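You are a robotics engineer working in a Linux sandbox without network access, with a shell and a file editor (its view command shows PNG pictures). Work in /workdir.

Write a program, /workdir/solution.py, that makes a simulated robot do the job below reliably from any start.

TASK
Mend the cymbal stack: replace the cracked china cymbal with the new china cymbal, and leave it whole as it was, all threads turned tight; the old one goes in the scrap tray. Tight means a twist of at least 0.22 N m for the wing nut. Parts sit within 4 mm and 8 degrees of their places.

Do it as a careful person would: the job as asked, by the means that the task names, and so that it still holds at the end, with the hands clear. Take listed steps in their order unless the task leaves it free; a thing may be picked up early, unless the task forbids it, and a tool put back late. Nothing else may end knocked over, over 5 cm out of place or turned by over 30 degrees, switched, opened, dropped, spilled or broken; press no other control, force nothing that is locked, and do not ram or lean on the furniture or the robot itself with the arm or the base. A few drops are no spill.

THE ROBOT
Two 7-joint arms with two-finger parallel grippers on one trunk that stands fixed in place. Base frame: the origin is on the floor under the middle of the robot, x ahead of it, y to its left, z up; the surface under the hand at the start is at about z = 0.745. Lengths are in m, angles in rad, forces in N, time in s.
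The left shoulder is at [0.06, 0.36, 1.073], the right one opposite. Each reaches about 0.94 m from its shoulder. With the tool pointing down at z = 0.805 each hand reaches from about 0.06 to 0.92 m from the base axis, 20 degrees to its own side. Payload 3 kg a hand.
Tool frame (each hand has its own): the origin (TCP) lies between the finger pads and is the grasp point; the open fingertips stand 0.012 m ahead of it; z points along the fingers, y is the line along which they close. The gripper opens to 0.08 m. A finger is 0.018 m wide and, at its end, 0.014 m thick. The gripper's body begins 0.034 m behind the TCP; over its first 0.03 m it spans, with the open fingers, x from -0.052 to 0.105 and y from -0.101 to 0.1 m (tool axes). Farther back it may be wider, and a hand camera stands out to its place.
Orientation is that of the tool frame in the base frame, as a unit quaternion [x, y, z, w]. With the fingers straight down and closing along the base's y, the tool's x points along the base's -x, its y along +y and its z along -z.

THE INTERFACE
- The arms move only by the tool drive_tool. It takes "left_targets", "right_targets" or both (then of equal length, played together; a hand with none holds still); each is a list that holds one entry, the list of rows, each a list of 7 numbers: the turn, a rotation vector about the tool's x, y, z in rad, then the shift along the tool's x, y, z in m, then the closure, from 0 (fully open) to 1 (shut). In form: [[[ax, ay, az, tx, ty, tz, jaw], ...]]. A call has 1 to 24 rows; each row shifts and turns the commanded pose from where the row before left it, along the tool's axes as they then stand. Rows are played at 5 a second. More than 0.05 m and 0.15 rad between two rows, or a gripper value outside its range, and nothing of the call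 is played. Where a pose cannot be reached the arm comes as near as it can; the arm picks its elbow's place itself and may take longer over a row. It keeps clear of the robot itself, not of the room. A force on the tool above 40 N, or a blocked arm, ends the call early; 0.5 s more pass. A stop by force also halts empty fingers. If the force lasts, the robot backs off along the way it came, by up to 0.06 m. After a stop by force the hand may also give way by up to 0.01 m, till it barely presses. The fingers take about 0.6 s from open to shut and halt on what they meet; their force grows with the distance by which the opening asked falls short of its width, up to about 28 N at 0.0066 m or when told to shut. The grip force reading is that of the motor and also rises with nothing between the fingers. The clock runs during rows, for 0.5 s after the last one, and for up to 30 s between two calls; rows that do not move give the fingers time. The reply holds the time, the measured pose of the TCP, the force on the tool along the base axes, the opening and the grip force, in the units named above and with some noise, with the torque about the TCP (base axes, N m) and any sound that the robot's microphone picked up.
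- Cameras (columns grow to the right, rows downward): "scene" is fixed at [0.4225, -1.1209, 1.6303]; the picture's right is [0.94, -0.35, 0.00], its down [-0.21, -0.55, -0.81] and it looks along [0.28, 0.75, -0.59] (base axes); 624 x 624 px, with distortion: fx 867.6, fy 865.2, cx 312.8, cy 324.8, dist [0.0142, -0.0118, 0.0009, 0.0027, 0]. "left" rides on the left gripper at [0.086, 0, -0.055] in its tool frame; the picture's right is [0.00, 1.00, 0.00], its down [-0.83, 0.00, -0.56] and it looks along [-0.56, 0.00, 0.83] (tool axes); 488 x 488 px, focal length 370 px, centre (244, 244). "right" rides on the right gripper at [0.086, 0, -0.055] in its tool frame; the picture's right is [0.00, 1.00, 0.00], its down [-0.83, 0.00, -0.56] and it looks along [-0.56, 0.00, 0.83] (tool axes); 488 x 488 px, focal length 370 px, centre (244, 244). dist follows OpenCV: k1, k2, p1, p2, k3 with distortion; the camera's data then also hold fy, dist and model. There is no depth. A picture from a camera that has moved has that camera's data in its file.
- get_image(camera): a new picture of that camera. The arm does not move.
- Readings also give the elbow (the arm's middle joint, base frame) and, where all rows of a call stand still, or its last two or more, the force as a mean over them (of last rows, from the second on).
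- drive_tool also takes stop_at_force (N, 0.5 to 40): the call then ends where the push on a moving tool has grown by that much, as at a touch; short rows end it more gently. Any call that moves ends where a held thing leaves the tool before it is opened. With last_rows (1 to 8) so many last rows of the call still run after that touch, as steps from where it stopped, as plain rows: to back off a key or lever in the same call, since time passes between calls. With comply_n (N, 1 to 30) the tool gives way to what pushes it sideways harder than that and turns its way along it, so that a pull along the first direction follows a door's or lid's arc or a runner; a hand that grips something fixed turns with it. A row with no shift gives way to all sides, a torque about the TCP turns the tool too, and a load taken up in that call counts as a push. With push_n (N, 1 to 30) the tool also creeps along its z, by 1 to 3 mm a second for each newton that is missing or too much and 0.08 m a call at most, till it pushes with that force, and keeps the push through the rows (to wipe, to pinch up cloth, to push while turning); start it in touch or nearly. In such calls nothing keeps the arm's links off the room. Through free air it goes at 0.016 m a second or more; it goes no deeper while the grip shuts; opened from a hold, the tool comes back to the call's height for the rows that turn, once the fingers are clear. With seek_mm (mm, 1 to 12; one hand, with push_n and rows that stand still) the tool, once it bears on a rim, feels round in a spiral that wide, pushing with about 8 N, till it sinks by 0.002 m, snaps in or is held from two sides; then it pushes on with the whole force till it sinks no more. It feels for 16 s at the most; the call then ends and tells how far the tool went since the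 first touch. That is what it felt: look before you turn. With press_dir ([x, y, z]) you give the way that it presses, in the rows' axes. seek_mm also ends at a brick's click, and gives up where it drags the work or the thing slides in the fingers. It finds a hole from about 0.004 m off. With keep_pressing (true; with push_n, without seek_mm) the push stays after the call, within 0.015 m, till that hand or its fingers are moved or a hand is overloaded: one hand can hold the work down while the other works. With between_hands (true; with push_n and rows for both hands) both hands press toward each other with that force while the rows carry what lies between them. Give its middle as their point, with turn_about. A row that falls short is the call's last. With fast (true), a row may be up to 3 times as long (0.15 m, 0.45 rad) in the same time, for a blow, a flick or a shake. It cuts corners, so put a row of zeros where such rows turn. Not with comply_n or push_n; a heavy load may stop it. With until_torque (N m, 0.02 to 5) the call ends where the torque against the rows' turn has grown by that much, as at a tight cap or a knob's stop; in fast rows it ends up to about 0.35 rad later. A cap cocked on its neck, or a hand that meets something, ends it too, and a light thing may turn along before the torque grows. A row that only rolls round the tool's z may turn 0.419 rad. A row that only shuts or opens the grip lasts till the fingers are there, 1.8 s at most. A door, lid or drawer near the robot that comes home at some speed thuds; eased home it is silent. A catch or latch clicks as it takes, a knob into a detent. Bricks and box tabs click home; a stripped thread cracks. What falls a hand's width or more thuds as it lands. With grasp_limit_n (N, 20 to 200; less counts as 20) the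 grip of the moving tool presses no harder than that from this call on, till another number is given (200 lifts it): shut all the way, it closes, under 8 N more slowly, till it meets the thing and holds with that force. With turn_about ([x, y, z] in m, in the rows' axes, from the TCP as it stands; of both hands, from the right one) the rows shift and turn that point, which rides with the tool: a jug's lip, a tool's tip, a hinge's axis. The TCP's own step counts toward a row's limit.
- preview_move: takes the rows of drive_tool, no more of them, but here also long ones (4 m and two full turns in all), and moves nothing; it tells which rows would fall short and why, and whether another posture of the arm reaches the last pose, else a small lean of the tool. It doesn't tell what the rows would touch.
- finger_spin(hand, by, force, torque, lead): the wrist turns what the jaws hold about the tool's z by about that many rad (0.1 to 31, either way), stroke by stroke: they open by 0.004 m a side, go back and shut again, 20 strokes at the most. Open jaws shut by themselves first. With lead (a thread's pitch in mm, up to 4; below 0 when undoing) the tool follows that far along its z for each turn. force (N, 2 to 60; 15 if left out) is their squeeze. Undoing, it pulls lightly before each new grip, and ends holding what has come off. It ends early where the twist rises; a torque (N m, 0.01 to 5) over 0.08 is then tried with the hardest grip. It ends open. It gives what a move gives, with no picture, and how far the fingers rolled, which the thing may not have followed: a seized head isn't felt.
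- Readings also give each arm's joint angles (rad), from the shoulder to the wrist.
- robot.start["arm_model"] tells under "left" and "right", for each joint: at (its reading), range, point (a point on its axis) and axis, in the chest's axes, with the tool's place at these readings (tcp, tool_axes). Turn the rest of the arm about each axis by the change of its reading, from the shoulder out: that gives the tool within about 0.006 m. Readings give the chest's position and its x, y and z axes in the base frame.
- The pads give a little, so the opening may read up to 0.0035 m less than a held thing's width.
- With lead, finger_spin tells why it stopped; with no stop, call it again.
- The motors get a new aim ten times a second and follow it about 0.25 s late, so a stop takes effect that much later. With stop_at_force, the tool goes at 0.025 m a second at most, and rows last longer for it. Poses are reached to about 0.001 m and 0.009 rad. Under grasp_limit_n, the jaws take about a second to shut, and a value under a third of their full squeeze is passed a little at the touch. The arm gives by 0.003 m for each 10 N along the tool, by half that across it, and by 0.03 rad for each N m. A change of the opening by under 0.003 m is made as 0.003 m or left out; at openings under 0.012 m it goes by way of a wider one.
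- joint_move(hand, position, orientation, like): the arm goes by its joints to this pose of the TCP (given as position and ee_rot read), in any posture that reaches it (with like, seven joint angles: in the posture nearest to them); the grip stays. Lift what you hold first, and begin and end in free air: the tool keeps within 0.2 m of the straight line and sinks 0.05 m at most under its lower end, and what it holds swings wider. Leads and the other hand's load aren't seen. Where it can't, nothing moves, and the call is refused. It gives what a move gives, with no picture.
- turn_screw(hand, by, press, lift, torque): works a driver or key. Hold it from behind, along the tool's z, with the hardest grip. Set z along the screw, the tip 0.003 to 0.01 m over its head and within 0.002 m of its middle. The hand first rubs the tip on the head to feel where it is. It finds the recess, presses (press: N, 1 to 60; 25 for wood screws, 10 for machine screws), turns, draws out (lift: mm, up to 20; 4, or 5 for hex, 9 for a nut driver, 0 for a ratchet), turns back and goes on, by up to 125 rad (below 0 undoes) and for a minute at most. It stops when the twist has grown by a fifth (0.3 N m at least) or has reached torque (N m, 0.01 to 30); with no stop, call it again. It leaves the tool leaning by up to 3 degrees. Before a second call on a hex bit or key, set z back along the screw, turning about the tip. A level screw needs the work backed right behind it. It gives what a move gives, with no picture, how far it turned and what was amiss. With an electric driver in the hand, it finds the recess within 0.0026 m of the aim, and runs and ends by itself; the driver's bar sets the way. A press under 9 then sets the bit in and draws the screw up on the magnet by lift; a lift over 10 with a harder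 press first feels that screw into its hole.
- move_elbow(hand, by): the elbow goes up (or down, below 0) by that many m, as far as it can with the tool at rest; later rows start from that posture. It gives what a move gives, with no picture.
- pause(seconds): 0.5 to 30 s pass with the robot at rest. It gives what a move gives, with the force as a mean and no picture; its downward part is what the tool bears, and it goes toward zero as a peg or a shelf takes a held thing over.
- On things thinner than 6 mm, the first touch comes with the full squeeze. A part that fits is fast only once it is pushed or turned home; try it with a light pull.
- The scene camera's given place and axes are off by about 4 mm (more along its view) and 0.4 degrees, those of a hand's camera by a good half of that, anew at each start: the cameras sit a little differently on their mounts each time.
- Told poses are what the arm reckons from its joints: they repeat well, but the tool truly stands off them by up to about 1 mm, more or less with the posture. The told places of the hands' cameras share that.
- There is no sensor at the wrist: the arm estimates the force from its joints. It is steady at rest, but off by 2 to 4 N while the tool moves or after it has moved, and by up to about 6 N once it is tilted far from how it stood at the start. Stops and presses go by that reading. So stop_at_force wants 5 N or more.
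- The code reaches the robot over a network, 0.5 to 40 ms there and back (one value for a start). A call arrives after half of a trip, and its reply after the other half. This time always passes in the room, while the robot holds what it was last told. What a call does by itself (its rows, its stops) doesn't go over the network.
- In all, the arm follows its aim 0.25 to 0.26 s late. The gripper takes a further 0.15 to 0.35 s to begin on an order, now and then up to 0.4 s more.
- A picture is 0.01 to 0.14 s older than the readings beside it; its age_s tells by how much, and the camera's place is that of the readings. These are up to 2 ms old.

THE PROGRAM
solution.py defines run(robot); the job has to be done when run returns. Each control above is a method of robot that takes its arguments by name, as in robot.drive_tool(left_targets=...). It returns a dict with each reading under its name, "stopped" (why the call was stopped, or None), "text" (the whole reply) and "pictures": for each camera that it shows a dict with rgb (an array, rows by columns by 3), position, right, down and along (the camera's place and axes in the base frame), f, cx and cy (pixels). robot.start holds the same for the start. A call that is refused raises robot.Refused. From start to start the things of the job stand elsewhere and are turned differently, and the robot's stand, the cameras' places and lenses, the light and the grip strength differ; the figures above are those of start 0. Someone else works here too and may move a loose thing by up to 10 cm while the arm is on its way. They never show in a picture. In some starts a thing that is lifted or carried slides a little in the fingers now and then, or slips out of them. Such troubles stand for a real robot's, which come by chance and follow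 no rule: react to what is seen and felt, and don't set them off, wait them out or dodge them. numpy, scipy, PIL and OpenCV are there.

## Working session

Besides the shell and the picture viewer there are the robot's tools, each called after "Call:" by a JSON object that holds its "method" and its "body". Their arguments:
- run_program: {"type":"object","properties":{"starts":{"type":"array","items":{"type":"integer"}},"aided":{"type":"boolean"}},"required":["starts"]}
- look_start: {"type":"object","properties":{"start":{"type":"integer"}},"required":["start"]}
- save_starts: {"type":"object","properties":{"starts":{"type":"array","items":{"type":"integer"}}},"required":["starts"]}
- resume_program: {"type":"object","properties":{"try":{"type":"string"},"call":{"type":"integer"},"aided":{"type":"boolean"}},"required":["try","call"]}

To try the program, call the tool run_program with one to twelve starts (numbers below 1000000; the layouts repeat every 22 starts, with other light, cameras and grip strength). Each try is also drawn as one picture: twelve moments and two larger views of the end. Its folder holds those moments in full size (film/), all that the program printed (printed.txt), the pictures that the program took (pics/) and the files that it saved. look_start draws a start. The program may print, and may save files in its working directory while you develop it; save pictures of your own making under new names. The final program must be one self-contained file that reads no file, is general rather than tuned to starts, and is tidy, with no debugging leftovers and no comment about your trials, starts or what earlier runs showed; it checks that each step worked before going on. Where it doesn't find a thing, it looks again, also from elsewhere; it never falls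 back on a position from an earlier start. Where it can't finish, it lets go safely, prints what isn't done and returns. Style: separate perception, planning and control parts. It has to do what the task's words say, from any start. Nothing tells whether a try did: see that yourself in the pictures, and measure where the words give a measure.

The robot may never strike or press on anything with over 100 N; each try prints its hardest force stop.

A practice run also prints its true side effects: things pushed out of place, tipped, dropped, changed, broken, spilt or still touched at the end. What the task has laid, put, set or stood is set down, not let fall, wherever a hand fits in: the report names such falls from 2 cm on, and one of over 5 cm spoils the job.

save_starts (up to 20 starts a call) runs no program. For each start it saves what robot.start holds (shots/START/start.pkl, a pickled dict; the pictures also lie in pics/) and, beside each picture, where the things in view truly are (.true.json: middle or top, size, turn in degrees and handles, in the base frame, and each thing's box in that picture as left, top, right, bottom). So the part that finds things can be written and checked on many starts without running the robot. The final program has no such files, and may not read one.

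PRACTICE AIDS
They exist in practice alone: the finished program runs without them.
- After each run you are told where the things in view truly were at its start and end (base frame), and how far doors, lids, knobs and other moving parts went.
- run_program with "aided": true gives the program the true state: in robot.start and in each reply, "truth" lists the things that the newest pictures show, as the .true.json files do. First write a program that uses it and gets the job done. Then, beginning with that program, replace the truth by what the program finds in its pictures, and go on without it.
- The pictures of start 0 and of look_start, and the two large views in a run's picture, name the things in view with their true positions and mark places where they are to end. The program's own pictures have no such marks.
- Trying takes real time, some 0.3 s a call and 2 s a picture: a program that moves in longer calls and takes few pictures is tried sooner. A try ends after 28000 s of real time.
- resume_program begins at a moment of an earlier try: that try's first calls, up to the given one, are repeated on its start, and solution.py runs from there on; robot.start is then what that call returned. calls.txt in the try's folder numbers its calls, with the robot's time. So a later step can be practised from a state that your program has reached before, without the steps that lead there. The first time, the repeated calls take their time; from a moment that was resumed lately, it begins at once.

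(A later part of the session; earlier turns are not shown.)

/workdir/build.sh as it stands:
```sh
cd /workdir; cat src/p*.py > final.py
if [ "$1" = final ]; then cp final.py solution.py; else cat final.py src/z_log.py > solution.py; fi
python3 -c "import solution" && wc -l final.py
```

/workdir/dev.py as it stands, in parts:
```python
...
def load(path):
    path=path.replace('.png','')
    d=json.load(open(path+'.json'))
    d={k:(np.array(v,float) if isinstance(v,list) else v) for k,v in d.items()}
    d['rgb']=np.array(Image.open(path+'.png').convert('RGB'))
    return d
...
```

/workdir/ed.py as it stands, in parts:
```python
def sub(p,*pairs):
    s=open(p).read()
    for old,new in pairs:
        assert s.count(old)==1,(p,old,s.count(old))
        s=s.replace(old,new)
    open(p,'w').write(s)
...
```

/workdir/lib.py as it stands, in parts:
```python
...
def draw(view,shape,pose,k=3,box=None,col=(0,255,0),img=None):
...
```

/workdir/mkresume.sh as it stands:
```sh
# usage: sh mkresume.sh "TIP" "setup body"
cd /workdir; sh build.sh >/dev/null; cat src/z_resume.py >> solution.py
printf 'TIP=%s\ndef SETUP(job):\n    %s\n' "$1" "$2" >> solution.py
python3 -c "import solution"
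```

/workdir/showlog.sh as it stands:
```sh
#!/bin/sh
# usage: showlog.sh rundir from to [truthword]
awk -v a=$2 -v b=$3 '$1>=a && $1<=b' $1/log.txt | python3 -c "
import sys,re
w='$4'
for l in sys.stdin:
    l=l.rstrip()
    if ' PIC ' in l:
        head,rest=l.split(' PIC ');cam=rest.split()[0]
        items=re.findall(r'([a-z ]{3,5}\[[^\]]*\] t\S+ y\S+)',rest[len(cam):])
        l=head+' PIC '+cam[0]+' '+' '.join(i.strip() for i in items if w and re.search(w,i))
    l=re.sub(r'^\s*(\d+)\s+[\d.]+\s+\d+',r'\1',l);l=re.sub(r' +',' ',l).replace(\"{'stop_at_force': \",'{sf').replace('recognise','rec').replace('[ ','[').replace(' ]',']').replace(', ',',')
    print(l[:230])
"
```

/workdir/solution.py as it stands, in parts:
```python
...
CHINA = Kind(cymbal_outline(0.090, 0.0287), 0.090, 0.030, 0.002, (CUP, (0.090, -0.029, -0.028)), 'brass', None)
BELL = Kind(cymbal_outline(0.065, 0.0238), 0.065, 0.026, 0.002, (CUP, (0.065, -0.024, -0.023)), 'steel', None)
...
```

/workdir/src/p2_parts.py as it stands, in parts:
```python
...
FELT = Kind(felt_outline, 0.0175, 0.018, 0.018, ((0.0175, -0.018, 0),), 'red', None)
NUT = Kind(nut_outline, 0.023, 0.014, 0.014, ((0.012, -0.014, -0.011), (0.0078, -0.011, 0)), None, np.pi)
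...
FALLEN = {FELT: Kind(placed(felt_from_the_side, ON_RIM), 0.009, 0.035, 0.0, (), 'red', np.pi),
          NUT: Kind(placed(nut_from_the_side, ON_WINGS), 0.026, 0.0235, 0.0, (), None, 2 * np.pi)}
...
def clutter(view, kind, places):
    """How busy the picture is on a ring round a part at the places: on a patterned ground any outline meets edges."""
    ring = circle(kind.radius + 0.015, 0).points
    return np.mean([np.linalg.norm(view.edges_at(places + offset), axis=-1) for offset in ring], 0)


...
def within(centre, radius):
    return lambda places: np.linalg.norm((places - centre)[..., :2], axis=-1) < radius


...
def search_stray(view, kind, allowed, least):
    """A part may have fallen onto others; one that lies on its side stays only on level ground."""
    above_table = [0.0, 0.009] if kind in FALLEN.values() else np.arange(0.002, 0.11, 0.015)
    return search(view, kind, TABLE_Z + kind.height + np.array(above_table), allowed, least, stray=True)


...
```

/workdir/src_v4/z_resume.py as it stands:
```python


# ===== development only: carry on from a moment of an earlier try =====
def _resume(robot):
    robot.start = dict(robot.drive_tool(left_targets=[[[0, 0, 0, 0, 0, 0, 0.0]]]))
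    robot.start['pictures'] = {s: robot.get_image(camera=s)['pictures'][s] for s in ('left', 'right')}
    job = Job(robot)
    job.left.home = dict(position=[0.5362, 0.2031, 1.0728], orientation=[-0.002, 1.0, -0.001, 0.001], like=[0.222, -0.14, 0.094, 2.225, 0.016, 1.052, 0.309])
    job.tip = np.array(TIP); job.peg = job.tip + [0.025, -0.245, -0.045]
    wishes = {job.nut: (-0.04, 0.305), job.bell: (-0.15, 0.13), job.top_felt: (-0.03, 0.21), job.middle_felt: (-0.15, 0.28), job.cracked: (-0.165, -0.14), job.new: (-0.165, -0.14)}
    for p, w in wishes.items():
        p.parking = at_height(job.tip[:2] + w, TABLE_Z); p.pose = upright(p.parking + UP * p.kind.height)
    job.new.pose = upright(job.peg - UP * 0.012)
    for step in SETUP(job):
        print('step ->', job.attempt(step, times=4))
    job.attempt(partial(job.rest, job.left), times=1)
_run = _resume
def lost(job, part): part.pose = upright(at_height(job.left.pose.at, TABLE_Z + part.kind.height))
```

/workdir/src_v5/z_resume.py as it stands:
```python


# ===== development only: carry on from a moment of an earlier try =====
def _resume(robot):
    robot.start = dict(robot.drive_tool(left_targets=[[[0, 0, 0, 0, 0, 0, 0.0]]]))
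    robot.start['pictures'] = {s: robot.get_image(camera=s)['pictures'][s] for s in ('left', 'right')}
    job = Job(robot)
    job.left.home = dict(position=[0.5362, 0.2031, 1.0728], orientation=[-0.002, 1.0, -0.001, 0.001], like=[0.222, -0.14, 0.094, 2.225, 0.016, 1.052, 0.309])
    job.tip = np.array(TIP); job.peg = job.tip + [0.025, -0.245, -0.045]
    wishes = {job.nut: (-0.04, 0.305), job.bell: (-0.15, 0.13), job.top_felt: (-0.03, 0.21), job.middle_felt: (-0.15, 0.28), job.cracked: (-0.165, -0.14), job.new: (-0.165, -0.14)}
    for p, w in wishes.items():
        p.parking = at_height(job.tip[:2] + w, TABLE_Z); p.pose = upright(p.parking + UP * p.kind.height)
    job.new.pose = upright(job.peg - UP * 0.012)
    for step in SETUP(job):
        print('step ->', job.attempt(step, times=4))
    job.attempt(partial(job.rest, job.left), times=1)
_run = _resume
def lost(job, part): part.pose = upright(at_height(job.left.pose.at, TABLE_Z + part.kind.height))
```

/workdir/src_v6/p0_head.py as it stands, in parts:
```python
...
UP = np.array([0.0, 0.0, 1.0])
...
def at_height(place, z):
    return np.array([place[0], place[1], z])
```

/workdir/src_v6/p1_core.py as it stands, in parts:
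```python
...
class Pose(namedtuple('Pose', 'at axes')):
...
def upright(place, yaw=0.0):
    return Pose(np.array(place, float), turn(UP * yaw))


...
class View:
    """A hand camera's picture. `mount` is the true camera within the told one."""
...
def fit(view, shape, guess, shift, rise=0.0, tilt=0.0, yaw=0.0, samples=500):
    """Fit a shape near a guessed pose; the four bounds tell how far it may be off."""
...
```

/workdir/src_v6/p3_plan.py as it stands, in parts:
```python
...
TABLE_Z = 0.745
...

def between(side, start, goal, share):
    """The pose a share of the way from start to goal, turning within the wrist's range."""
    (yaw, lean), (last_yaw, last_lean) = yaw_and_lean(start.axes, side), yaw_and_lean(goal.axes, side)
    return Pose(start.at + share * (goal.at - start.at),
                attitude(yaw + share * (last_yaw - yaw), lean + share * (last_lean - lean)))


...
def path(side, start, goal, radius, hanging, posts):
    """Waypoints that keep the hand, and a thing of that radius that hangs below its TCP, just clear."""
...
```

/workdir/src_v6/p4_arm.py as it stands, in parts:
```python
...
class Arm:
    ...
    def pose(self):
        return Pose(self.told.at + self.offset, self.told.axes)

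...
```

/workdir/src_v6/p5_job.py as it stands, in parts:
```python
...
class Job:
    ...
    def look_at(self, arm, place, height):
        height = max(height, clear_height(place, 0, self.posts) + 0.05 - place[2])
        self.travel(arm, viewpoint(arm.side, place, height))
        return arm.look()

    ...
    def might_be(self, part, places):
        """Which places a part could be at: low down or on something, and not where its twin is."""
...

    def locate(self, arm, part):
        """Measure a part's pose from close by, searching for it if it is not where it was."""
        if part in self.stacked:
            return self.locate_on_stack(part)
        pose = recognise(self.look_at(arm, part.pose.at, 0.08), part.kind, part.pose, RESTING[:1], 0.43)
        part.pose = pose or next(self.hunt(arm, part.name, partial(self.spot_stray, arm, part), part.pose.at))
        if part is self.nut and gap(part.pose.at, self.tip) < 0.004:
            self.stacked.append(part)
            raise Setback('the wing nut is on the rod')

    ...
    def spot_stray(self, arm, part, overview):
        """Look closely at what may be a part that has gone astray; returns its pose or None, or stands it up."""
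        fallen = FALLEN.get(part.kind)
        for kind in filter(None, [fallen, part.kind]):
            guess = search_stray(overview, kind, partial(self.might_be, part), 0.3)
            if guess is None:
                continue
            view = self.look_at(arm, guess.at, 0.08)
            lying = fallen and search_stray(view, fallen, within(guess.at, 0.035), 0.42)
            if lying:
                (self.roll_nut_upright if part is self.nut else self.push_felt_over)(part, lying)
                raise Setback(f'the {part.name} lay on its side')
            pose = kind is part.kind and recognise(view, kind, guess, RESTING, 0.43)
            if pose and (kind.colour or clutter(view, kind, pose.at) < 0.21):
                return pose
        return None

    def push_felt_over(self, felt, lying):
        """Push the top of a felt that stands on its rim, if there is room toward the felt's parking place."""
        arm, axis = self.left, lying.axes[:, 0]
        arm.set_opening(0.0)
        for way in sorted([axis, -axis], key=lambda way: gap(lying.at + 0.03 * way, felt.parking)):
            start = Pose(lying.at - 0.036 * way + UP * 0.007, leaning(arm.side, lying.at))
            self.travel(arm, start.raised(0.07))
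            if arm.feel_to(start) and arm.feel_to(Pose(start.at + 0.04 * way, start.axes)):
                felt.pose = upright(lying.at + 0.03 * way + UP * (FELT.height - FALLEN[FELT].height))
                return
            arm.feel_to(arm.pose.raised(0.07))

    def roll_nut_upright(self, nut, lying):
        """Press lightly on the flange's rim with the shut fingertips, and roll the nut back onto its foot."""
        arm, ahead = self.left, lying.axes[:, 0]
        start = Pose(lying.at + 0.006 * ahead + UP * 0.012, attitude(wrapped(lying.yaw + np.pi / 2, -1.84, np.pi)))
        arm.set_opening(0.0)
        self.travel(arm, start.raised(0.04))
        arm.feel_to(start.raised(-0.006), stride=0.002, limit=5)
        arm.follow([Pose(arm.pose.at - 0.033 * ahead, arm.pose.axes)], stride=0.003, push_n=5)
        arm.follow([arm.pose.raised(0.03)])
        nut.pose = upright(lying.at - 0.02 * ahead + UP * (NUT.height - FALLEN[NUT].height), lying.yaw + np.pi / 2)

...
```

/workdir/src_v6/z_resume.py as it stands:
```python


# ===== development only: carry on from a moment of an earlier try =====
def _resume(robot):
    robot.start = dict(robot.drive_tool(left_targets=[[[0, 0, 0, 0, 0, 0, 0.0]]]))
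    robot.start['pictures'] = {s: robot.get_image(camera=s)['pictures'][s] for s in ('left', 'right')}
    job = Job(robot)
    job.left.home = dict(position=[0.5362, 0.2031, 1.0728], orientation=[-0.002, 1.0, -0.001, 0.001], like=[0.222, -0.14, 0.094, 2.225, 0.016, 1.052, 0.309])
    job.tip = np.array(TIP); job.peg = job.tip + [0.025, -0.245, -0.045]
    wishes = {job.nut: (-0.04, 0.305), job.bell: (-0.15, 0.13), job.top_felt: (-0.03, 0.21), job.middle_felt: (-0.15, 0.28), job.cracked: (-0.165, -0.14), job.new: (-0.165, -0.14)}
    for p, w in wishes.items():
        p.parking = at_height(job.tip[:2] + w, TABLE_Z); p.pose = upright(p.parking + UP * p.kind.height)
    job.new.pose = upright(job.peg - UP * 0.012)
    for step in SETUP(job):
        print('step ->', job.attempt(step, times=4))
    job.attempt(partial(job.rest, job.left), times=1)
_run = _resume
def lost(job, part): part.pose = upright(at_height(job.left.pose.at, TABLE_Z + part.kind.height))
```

```bash
cd /workdir; python3 - <<'EOF'
from ed import *
sub('src/p5_job.py',
 ("within(guess.at, 0.035), 0.42)", "within(guess.at, 0.035), 0.45)"),
 ("felt.pose = upright(lying.at + 0.03 * way + UP * (FELT.height - FALLEN[FELT].height))", "felt.pose = stood_up(FELT, lying.at + 0.03 * way)"),
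 ("nut.pose = upright(lying.at - 0.02 * ahead + UP * (NUT.height - FALLEN[NUT].height), lying.yaw + np.pi / 2)", "nut.pose = stood_up(NUT, lying.at - 0.02 * ahead, lying.yaw + np.pi / 2)"))
sub('src/p3_plan.py',
 ("def between(side,", '''def stood_up(kind, top, yaw=0.0):
    """The pose of a part once it stands where it now lies on its side, with its highest point at `top`."""
    return upright(at_height(top, max(top[2] - FALLEN[kind].height, TABLE_Z) + kind.height), yaw)


def between(side,'''))
EOF
./showlog.sh runs/029_start55 376 396 felt | cut -c1-200; echo; grep -n "SETBACK" runs/029_start57/log.txt | head -5; grep -n "felt" runs/029_start57/log.txt | grep -E "t(8|9)[0-9] " | head -2 | cut -c1-260
```

```text
376 l 1 [590.6 460.6 765.3] y-3.50 F [-0.5,1.0,1.8] Mz -0.09 w 0.0325 2.2
377 l 3 [590.6 460.6 765.3] y-3.50 F [-0.5,1.0,1.8] Mz -0.09 w 0.0325 2.1 ['stopped in row 1 (left hand): the held thing left the tool; the commanded pose is now the ']
378 l 1 [590.6 460.6 765.3] y-3.50 F [-0.6,1.1,1.4] Mz -0.08 w 0.0386 0.1
379 l 1 [590.6 460.6 765.5] y-3.50 F [-0.7,1.0,1.3] Mz -0.1 w 0.0269 16.3 ['stopped in row 1 (left hand): the held thing left the tool; the commanded pose is now the ']
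380 l 3 [590.7 460.6 765.6] y-3.50 F [-0.7,1.0,1.7] Mz -0.1 w 0.0328 2.3
380 >> lift middle felt
381 l 9 [590.5 460.5 804.4] y-3.50 F [0.0,1.4,0.4] Mz -0.38 w 0.0328 2.3 {sf10}
382 PIC l felt[594,460,793] t0 y-82.0 felt[754,304,754] t0 y-72.0
382 fit held [594.9 458.6 803.1] d [0.1 -0.3 0.6] tilt 0.1 yaw 160 score 0.64 seen 0.82 tier 0
382 >> thread_on middle felt
382 >> aim_at_rod middle felt
383 l 13 [742. 110.1 900.4] y-3.50 F [0.3,1.2,1.7] Mz -0.25 w 0.0526 0.1
384 l 3 [741.8 110.1 900.1] y-3.50 F [0.4,1.6,0.9] Mz -0.32 w 0.0328 0.0
385 l 1 [741.8 110.1 900.2] y-3.50 F [0.5,1.6,0.8] Mz -0.32 w 0.0328 0.1
385 ## DROP middle felt [742.3 109.6 900.5]
386 PIC l felt[785,95,805] t0 y-90.0 felt[704,207,763] t89 y156.0 felt[754,304,754] t0 y-72.0
386 !! SETBACK the middle felt has slipped out of the fingers
386 >> free_hand
387 l 1 [741.8 110.1 900.2] y-3.50 F [0.4,1.6,0.9] Mz -0.31 w 0.0596 0.1
388 l 4 [741.8 110.3 914.7] y-3.50 F [-0.7,0.2,1.1] Mz -0.28 w 0.0596 0.2 {sf12}
388 >> free_hand
388 >> put_on middle felt
388 >> sight_stack
389 l 4 [781.6 95.9 916.7] y-3.50 F [-0.8,-0.1,1.6] Mz -0.17 w 0.0596 0.0
390 PIC l felt[785,95,805] t0 y-90.0 felt[704,207,763] t89 y156.0 felt[754,304,754] t0 y-72.0
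390 fit rec_rod [784.8 93.5 867.1] d [-1.1 0. 0.] tilt 0.0 yaw 0 score 0.65 seen 0.92
390 fit rec_rod [785.9 93.6 867.1] d [1.1 0.1 0.] tilt 0.0 yaw 0 score 0.66 seen 1.00
390 >> locate middle felt
391 l 5 [738.8 110.7 842.7] y-3.49 F [-1.2,0.9,1.2] Mz -0.17 w 0.0596 0.0
392 PIC l felt[785,95,805] t0 y-90.0 felt[704,207,763] t89 y156.0 felt[754,304,754] t0 y-72.0
392 fit rec [739.6 110.8 761.9] d [-2.9 1.2 -1.1] tilt 0.0 yaw 0 score 0.20 seen 1.00 tier 0 NONE
393 l 9 [702.9 124.3 1044.2] y-3.50 F [-0.6,1.0,1.3] Mz -0.16 w 0.0596 0.1
394 PIC l felt[704,207,763] t89 y156.0 felt[754,304,754] t0 y-72.0
394 search 0.0175 (array([752.3,285.8,788.3]),-5,28)
395 l 9 [747.7 286.9 869.] y-3.24 F [-0.8,0.1,1.2] Mz -0.08 w 0.0596 0.0
396 PIC l felt[704,207,763] t89 y156.0 felt[754,304,754] t0 y-72.0
396 fit rec [750.9 290.2 784.1] d [-1.4 4.4 -4.1] tilt 27.8 yaw -5 score 0.18 seen 1.00 tier 0 NONE

175: 128  187.4  432 !! SETBACK the top felt has slipped out of the fingers
197: 140  206.4  458 !! SETBACK the top felt is not between the fingers
213: 148  221.6  479 !! SETBACK the top felt is not between the fingers
228: 155  235.4  499 !! SETBACK the top felt is not between the fingers
262: 181  270.1  542 !! SETBACK the grip on the top felt is not as wide as it should be
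174: 128  187.4  432 PIC left felt[769, 290, 762] t90 y-2.0 new c[810, -150, 796] t0 y-90.0 small[785, 95, 823] t0 y-90.0 wing [746, 400, 756] t0 y0.0 crack[785, 95, 801] t0 y-90.0 table[785, 95, 810] t0 y-90.0
182: 132  192.1  437 PIC left felt[769, 290, 762] t90 y-2.0 new c[810, -150, 796] t0 y-90.0 small[785, 95, 823] t0 y-90.0 wing [746, 400, 756] t0 y0.0 crack[785, 95, 801] t0 y-90.0 table[785, 95, 810] t0 y-90.0
```

```bash
cd /workdir; sh mkresume.sh "[0.785,0.094,0.867]" "job.stacked=[job.new]; job.note_stacked_poses(); job.cracked.pose=upright([0.865,-0.377,0.787]); job.middle_felt.parking=np.array([0.60,0.40,0.745]); lost(job, job.middle_felt); return [partial(job.put_on, job.middle_felt)]"
```

```text
(no output)
```

Call:
{"method": "resume_program", "body": {"try": "029_start55", "call": 388, "aided": true}}

```text
start 55: the program ran to its end; ended at 789 s after 132 calls; force stops 0; side effects: none; picture: runs/042_start55/film.png
truly, at the start (base frame, m): cymbal felt middle [0.785, 0.095, 0.845], turned -90.0 degrees; new china cymbal middle [0.81, -0.15, 0.796], turned -90.0 degrees; small bell cymbal middle [0.785, 0.095, 0.823], turned -90.0 degrees; wing nut middle [0.785, 0.095, 0.865], turned -90.0 degrees; cracked china cymbal middle [0.785, 0.095, 0.801], turned -90.0 degrees; scrap top [0.865, -0.377, 0.758], turned -90.0 degrees; cymbal kit board middle [0.85, -0.15, 0.783], turned -90.0 degrees; table cymbal stand middle [0.785, 0.095, 0.81], turned -90.0 degrees
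truly, at the end (base frame, m): cymbal felt middle [0.704, 0.207, 0.763], turned 156.0 degrees; cymbal felt middle [0.754, 0.304, 0.754], turned -72.0 degrees; new china cymbal middle [0.784, 0.095, 0.801], turned -90.0 degrees; small bell cymbal middle [0.634, 0.224, 0.758], turned -83.0 degrees; wing nut middle [0.745, 0.399, 0.756], turned -1.0 degrees; cracked china cymbal middle [0.865, -0.379, 0.773], turned -135.0 degrees; scrap top [0.865, -0.377, 0.758], turned -90.0 degrees; scrap tray middle [0.865, -0.377, 0.766], turned -90.0 degrees; table cymbal stand middle [0.785, 0.095, 0.81], turned -90.0 degrees; cymbal kit board middle [0.85, -0.15, 0.783], turned -90.0 degrees; yellow band t-shirt middle [0.962, 0.358, 0.78], its own corners (two of the hem, then the upper outer ends) [[1.004, 0.384, 0.746], [0.964, 0.347, 0.746], [0.849, 0.385, 0.746], [0.932, 0.394, 0.746]], the middle of its top edge [0.93, 0.379, 0.803], 16% lying open
step -> the middle felt was not found
calls 132 sim 788.9 real 834 35:middle felt was not found | 66:middle felt was not found | 98:middle felt was not found | 131:middle felt was not found
```

```bash
cd /workdir; ./showlog.sh runs/042_start55 0 36 | cut -c1-150; cat > t1.py <<'EOF'
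from lib import *
import pickle
def runs(d):
    v=pickle.load(open(d+'/views.pkl','rb'))
    fs=sorted([f for f in glob.glob(d+'/pics/*.png') if '/000_' not in f],key=lambda f:int(os.path.basename(f).split('_')[0]))
    return {k:(v[k],f) for k,f in zip(sorted(v),fs[len(fs)-len(v):])}
r=runs('runs/042_start55'); ims=[]
for k in sorted(r)[1:7]:
    e,f=r[k]; v=View(load(f),e['opening'],Pose(*e['mount'])); print(k,end=' ')
    ims.append(cv2.resize(v.rgb.astype(np.uint8),(420,420)))
from PIL import Image
Image.fromarray(np.vstack([np.hstack(ims[:3]),np.hstack(ims[3:])])).save('m1.png')
EOF
python3 t1.py
```

```text
1 l 1 [741.6 110.3 914.8] y-3.49 F [-0.7,0.1,1.1] Mz -0.28 j [-0.457,0.051] w 0.0798 0.1
2 PIC l 
3 PIC r 
3 >> put_on middle felt
3 >> fetch middle felt
3 >> sight_stack
4 l 4 [781.4 95.1 916.8] y-3.49 F [0.7,0.7,0.5] Mz -0.23 j [-0.442,0.143] w 0.0798 0.0
5 PIC l 
5 fit rec_rod [785. 93.5 867.] d [-0. -0.5 0.] tilt 0.0 yaw 0 score 0.64 seen 0.98
5 fit rec_rod [786.1 93.4 867.] d [1.2 -0.1 0.] tilt 0.0 yaw 0 score 0.67 seen 1.00
5 >> locate middle felt
6 l 4 [716.7 120. 917.] y-3.49 F [0.2,0.3,1.5] Mz -0.07 j [-0.503,0.005] w 0.0798 0.1
7 PIC l 
7 fit rec [738.9 105. 764.8] d [-2.7 -5.3 1.8] tilt 0.0 yaw 0 score 0.15 seen 1.00 tier 0 NONE
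8 l 6 [702.3 124.5 1045.1] y-3.49 F [-0.6,0.9,0.3] Mz -0.3 j [-0.272,0.234] w 0.0798 0.0
9 PIC l 
9 search 0.009 (array([703.8,205.7,778.3]),66,0)
10 l 9 [699.9 207.7 858.6] y-3.38 F [0.6,0.1,0.6] Mz -0.08 j [-0.518,-0.197] w 0.0798 0.0
11 PIC l 
11 search 0.009 None
11 search 0.0175 (array([543.1,-75.2,770.4]),-8,31)
12 l 14 [540.4 -72.3 849.1] y-3.87 F [-0.3,1.7,1.4] Mz -0.14 j [-0.597,-0.239] w 0.0798 0.0
13 PIC l 
13 search 0.009 None
13 fit rec [537.1 -74.9 773.5] d [-6. 0.2 3.1] tilt 31.2 yaw -8 score 0.35 seen 1.00 tier 0 NONE
14 l 14 [742.1 209.3 1044.9] y-3.37 F [-0.2,-1.0,1.1] Mz -0.04 j [-0.311,0.257] w 0.0798 0.0
15 PIC l 
15 search 0.009 (array([703.5,204.7,775.9]),67,0)
16 l 8 [698.2 205.7 855.4] y-3.37 F [-0.1,0.9,0.2] Mz -0.19 j [-0.599,-0.206] w 0.0798 0.1
17 PIC l 
17 search 0.009 None
17 search 0.0175 None
18 l 11 [685.3 0.3 1045.1] y-3.67 F [-0.1,0.8,0.4] Mz -0.22 j [-0.396,0.311] w 0.0798 0.0
19 PIC l 
19 search 0.009 None
19 search 0.0175 None
20 l 9 [580.3 211.9 1044.6] y-3.43 F [1.7,-0.3,0.4] Mz -0.19 j [0.267,0.112] w 0.0798 0.1
21 PIC l 
21 search 0.009 (array([704.1,205.1,781.1]),67,0)
22 l 9 [699.2 206.6 860.8] y-3.37 F [-1.3,-0.2,0.4] Mz -0.09 j [-0.517,-0.185] w 0.0798 0.1
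23 PIC l 
23 search 0.009 None
23 search 0.0175 None
24 l 12 [527.4 3.5 1044.2] y-3.79 F [-0.3,0.2,-0.7] Mz -0.14 j [0.035,0.136] w 0.0798 0.1
25 PIC l 
25 search 0.009 None
25 search 0.0175 None
26 l 16 [720.9 445.8 1043.3] y-3.01 F [-0.8,-1.0,1.3] Mz -0.04 j [-0.098,0.197] w 0.0798 0.1
27 PIC l 
27 search 0.009 (array([704.4,203.8,779.5]),67,0)
28 l 11 [699. 206.2 858.6] y-3.39 F [0.6,0.6,1.1] Mz -0.17 j [-0.367,-0.197] w 0.0798 0.0
29 PIC l 
29 search 0.009 None
29 search 0.0175 (array([754.3,338.3,840.6]),-8,46)
30 l 7 [749.9 338.9 920.2] y-3.18 F [0.9,0.0,1.3] Mz -0.1 j [-0.401,-0.01] w 0.0798 0.0
31 PIC l 
31 search 0.009 None
31 fit rec [754.6 340.3 838.2] d [0.2 2. -2.4] tilt 46.4 yaw -8 score 0.13 seen 1.00 tier 0 NONE
32 l 11 [519.2 443.1 1043.8] y-2.96 F [-0.3,1.0,0.2] Mz -0.2 j [0.096,0.106] w 0.0798 0.1
33 PIC l 
33 search 0.009 None
33 search 0.0175 (array([729.4,321.3,802.2]),0,37)
34 l 11 [726. 322.4 882.3] y-3.19 F [-0.9,1.4,1.8] Mz -0.22 j [-0.695,-0.12] w 0.0798 0.0
35 PIC l 
35 search 0.009 None
35 fit rec [730.6 315.7 800.4] d [1.2 -5.7 -1.7] tilt 36.8 yaw 0 score 0.12 seen 1.00 tier 0 NONE
35 !! SETBACK the middle felt was not found
35 >> free_hand
36 l 8 [726.1 322.1 915.3] y-3.19 F [0.3,0.5,0.4] Mz -0.22 j [-0.688,-0.045] w 0.0798 0.0 {sf12}
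36 >> free_hand
36 >> put_on middle felt
36 >> fetch middle felt
36 >> sight_stack
7 9 11 13 15 17 
```

View /workdir/m1.png

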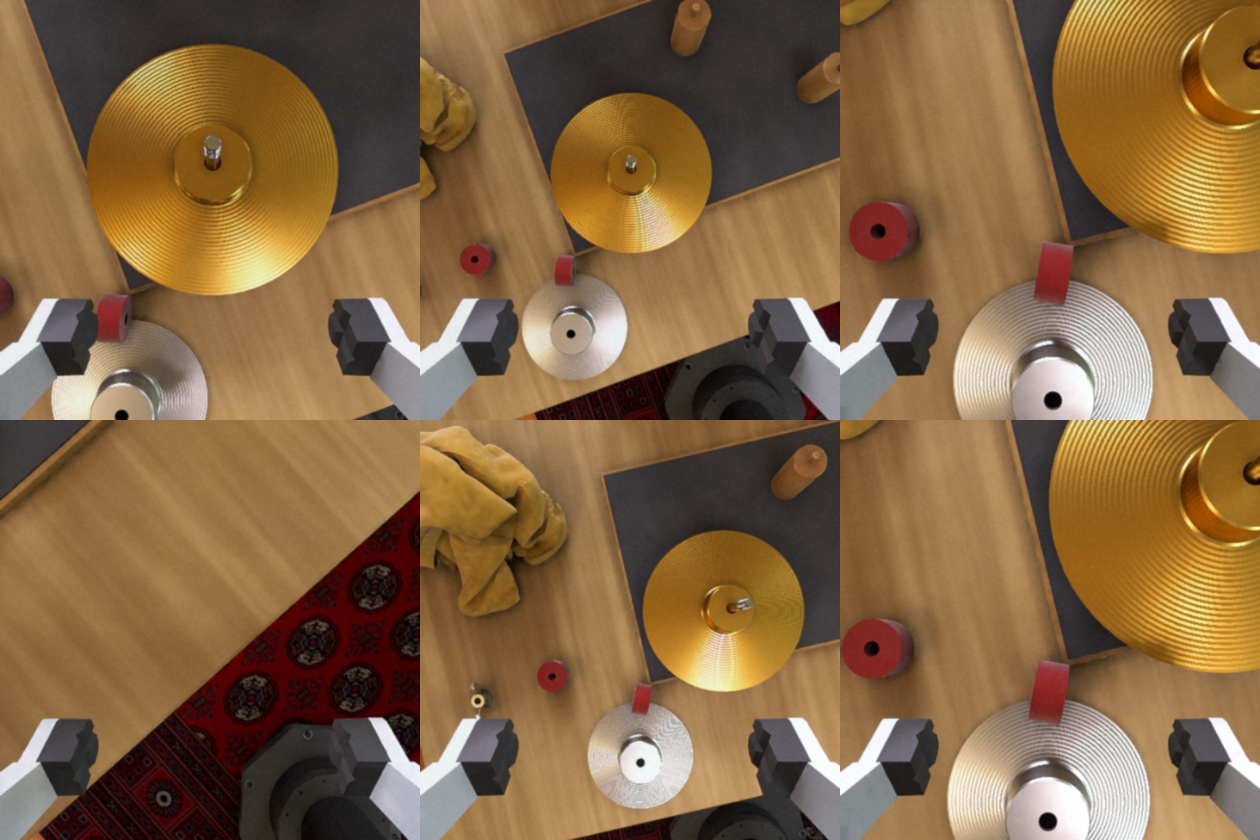

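```bash
cd /workdir; cat >> lib.py <<'EOF'
def runs(d):
    import pickle
    v=pickle.load(open(d+'/views.pkl','rb'))
    fs=sorted([f for f in glob.glob(d+'/pics/*.png') if '/000_' not in f],key=lambda f:int(os.path.basename(f).split('_')[0]))
    fs=fs[len(fs)-len(v):] if len(fs)-len(v)==2 else fs
    return {k:(v[k],f) for k,f in zip(sorted(v),fs)}
def vw(e,f): return View(load(f),e['opening'],Pose(*e['mount']))
EOF
cat > t1.py <<'EOF'
from lib import *
r=runs('runs/042_start55'); ims=[]; K=FALLEN[FELT]
for k in (11,17,23,29):
    v=vw(*r[k]); p=search_stray(v,K,within([0.704,0.206,0],0.035),0.0)
    m=fit(v,K.outline,p,0.0005,0.0005,0,0.02)
    print(k,p.at*1000,np.degrees(p.yaw),m.score,m.seen,clutter(v,K,p.at)); ims.append(draw(v,K.outline,p,k=3,box=60))
from PIL import Image
Image.fromarray(np.hstack(ims)).save('m1.png')
EOF
python3 t1.py
```

```text
11 [704.87 205.69 780.61] 66.53788976055176 0.660608745194141 0.9999999999843788 0.4204551
17 [705.   205.66 780.84] 66.33349576721625 0.6580996811778219 0.9999999999843788 0.40343526
23 [704.92 205.52 780.2 ] 66.5584355229095 0.6680076340077529 0.9999999999843788 0.4192543
29 [704.72 205.58 781.06] 66.49457977849762 0.6751102830128044 0.9999999999843788 0.40329602
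```

View /workdir/m1.png

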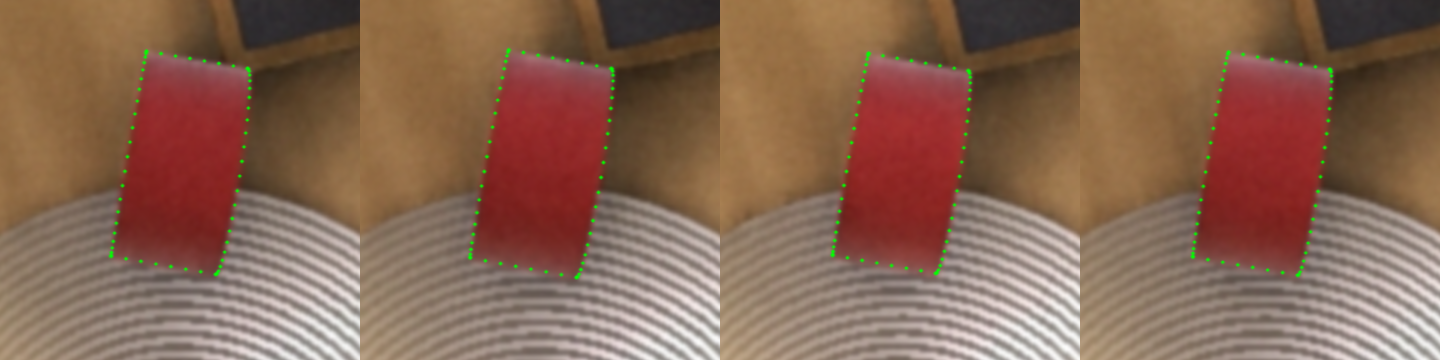

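```bash
cd /workdir; python3 - <<'EOF'
from ed import *
sub('src/p2_parts.py',
 ('''    """How busy the picture is on a ring round a part at the places: on a patterned ground any outline meets edges."""
''','''    """How busy the ground is round a part that has no colour to tell it by: on a pattern any outline meets edges."""
    if kind.colour:
        return 0.0
'''))
sub('src/p5_job.py', ("if pose and (kind.colour or clutter(view, kind, pose.at) < 0.21):", "if pose and clutter(view, kind, pose.at) < 0.21:"))
EOF
time python3 closetest.py; sh mkresume.sh "[0.785,0.094,0.867]" "job.stacked=[job.new]; job.note_stacked_poses(); job.cracked.pose=upright([0.865,-0.377,0.787]); job.middle_felt.parking=np.array([0.60,0.40,0.745]); lost(job, job.middle_felt); return [partial(job.put_on, job.middle_felt)]"
```

```text
nothing 71
wing upright 42
felt upright 96
wing lying 3
felt lying 16
nothing [(0.55, '036_start65', 188), (0.42, '029_start62', 311), (0.42, '029_start55', 448), (0.41, '029_start55', 392), (0.36, '036_start66', 289), (0.33, '036_start68', 463), (0.29, '036_start67', 343), (0.28, '036_start64', 330)]
wing upright [(0.3, '026_start46', 162), (0.3, '026_start46', 151), (0.29, '036_start66', 388), (0.29, '026_start46', 128), (0.28, '036_start67', 469), (0.28, '028_start50', 443), (0.28, '028_start48', 446), (0.28, '028_start48', 126)]
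felt upright [(0.39, '028_start54', 154), (0.38, '028_start54', 141), (0.35, '029_start55', 479), (0.34, '036_start67', 347), (0.34, '028_start48', 361), (0.33, '036_start66', 363), (0.32, '029_start61', 579), (0.32, '028_start47', 429)]
wing lying [(0.57, '041_start64', 26), (0.62, '040_start44', 10), (0.63, '039_start39', 10)]
felt lying [(0.65, '042_start55', 56), (0.65, '042_start55', 74), (0.65, '042_start55', 80), (0.65, '042_start55', 107), (0.66, '042_start55', 11), (0.66, '042_start55', 17), (0.66, '042_start55', 44), (0.66, '042_start55', 50)]
real	2m10.898s
user	4m9.921s
sys	0m0.719s
```

Call:
{"method": "resume_program", "body": {"try": "029_start55", "call": 388, "aided": true}}

```text
start 55: the program ran to its end; ended at 609 s after 51 calls; force stops 0; side effects: none; picture: runs/043_start55/film.png
truly, at the start (base frame, m): cymbal felt middle [0.785, 0.095, 0.845], turned -90.0 degrees; new china cymbal middle [0.81, -0.15, 0.796], turned -90.0 degrees; small bell cymbal middle [0.785, 0.095, 0.823], turned -90.0 degrees; wing nut middle [0.785, 0.095, 0.865], turned -90.0 degrees; cracked china cymbal middle [0.785, 0.095, 0.801], turned -90.0 degrees; scrap top [0.865, -0.377, 0.758], turned -90.0 degrees; cymbal kit board middle [0.85, -0.15, 0.783], turned -90.0 degrees; table cymbal stand middle [0.785, 0.095, 0.81], turned -90.0 degrees
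truly, at the end (base frame, m): cymbal felt middle [0.785, 0.095, 0.825], turned 70.0 degrees; cymbal felt middle [0.754, 0.304, 0.754], turned -72.0 degrees; new china cymbal middle [0.784, 0.095, 0.801], turned -90.0 degrees; small bell cymbal middle [0.634, 0.224, 0.758], turned -83.0 degrees; wing nut middle [0.745, 0.399, 0.756], turned -1.0 degrees; cracked china cymbal middle [0.865, -0.379, 0.773], turned -135.0 degrees; scrap top [0.865, -0.377, 0.758], turned -90.0 degrees; scrap tray middle [0.865, -0.377, 0.766], turned -90.0 degrees; table cymbal stand middle [0.785, 0.095, 0.81], turned -90.0 degrees; cymbal kit board middle [0.85, -0.15, 0.783], turned -90.0 degrees; yellow band t-shirt middle [0.962, 0.358, 0.78], its own corners (two of the hem, then the upper outer ends) [[1.004, 0.384, 0.746], [0.964, 0.347, 0.746], [0.849, 0.385, 0.746], [0.932, 0.394, 0.746]], the middle of its top edge [0.93, 0.379, 0.803], 16% lying open
step -> None
calls 51 sim 608.9 real 74 15:middle felt lay on its side
```

```bash
cd /workdir; cat > t1.py <<'EOF'
from lib import *
e,f=runs('runs/036_start65')[188]; v=vw(e,f)
print([(t['name'],t['centre'],t['tilt']) for t in e['truth'] if 'felt' in t['name'] or 'wing' in t['name']], v.tool.at)
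img=v.rgb.astype(np.uint8).copy()
for K in (FALLEN[FELT],FALLEN[NUT]):
    p=search_stray(v,K,within(v.tool.at,0.035),0.0)
    if p: print(K.radius,p.at,fit(v,K.outline,p,0.0005,0.0005,0,0.02).score,clutter(v,K,p.at)); img=draw(v,K.outline,p,k=1,img=img)
from PIL import Image
Image.fromarray(img).save('m1.png')
EOF
python3 t1.py; cat src/z_drop.py
```

```text
[('cymbal felt', [0.754, 0.354, 0.754], 0), ('wing nut', [0.745, 0.449, 0.756], 0)] [0.63 0.28 0.85]
0.026 [0.61 0.25 0.77] 0.6868282316141641 0.13597882


# ===== development only: the test harness opens the fingers on the way, to practise recovery =====
import random as _random
_D = {'arm': None, 'done': set()}
_tr = Job.travel
def _tr2(self, arm, goal):
    part = self.held.get(arm)
    if part and gap(arm.pose.at, goal.at) > 0.12:
        key = (part.name, arm.side, gap(goal.at, self.tip) < 0.14)
        if key not in _D['done'] and _random.random() < DROP.get(part.kind, 0):
            _D['arm'] = arm; _D['name'] = part.name
        _D['done'].add(key)
    return _tr(self, arm, goal)
Job.travel = _tr2
_dr = Arm.drive
def _dr2(self, steps, **k):
    if _D['arm'] is not self: return _dr(self, steps, **k)
    _D['arm'] = None
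    steps = steps[:22]; i = _random.randrange(1, max(len(steps) - 3, 2))
    wide = 1 - min(self.opening + 0.02, 0.08) / 0.08
    rows = [[*map(float, s), self.closure if n < i else wide] for n, s in enumerate(steps[:i + 4])]
    self._read(self.robot.drive_tool(**{self.side + '_targets': [rows]}))
    _dr(self, [np.zeros(6)] * 3); _dr(self, [np.zeros(6)])
    _log('## DROP', _D['name'], self.pose.at * 1000); _L['notes'].append('DROP ' + _D['name'])
    return 'the held thing left the tool'
Arm.drive = _dr2
DROP = {NUT: 0.15, FELT: 0.4, BELL: 0.4, CHINA: 0.3}
```

View /workdir/m1.png

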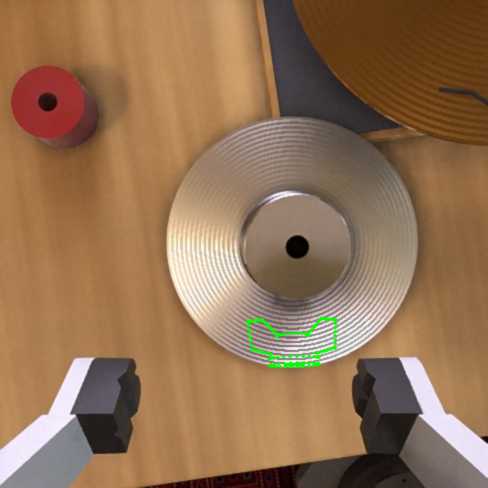

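```bash
cd /workdir; python3 - <<'EOF'
from ed import *
sub('src/p5_job.py',
 ('''    def locate(self, arm, part):''', '''    def might_lie(self, part, near, places):
        """Which of the places `near` a part could lie at on its side: it would not stay on a cymbal."""
        cymbals = [other for other in self.parts if other.kind in (BELL, CHINA)]
        on_one = np.any([within(cymbal.pose.at, cymbal.kind.radius)(places) for cymbal in cymbals], axis=0)
        return near(places) & self.might_be(part, places) & ~on_one

    def locate(self, arm, part):'''),
 ('''        fallen = FALLEN.get(part.kind)
        for kind in filter(None, [fallen, part.kind]):
            guess = search_stray(overview, kind, partial(self.might_be, part), 0.3)
            if guess is None:
                continue
            view = self.look_at(arm, guess.at, 0.08)
            lying = fallen and search_stray(view, fallen, within(guess.at, 0.035), 0.45)
''', '''        fallen, might_lie = FALLEN.get(part.kind), partial(self.might_lie, part)
        for kind, allowed in ((fallen, partial(might_lie, anywhere)), (part.kind, partial(self.might_be, part))):
            guess = kind and search_stray(overview, kind, allowed, 0.3)
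            if guess is None:
                continue
            view = self.look_at(arm, guess.at, 0.08)
            lying = fallen and search_stray(view, fallen, partial(might_lie, within(guess.at, 0.035)), 0.45)
'''))
EOF
sh build.sh && cat src/z_drop.py >> solution.py && python3 -c "import solution"
```

```text
1375 final.py
```

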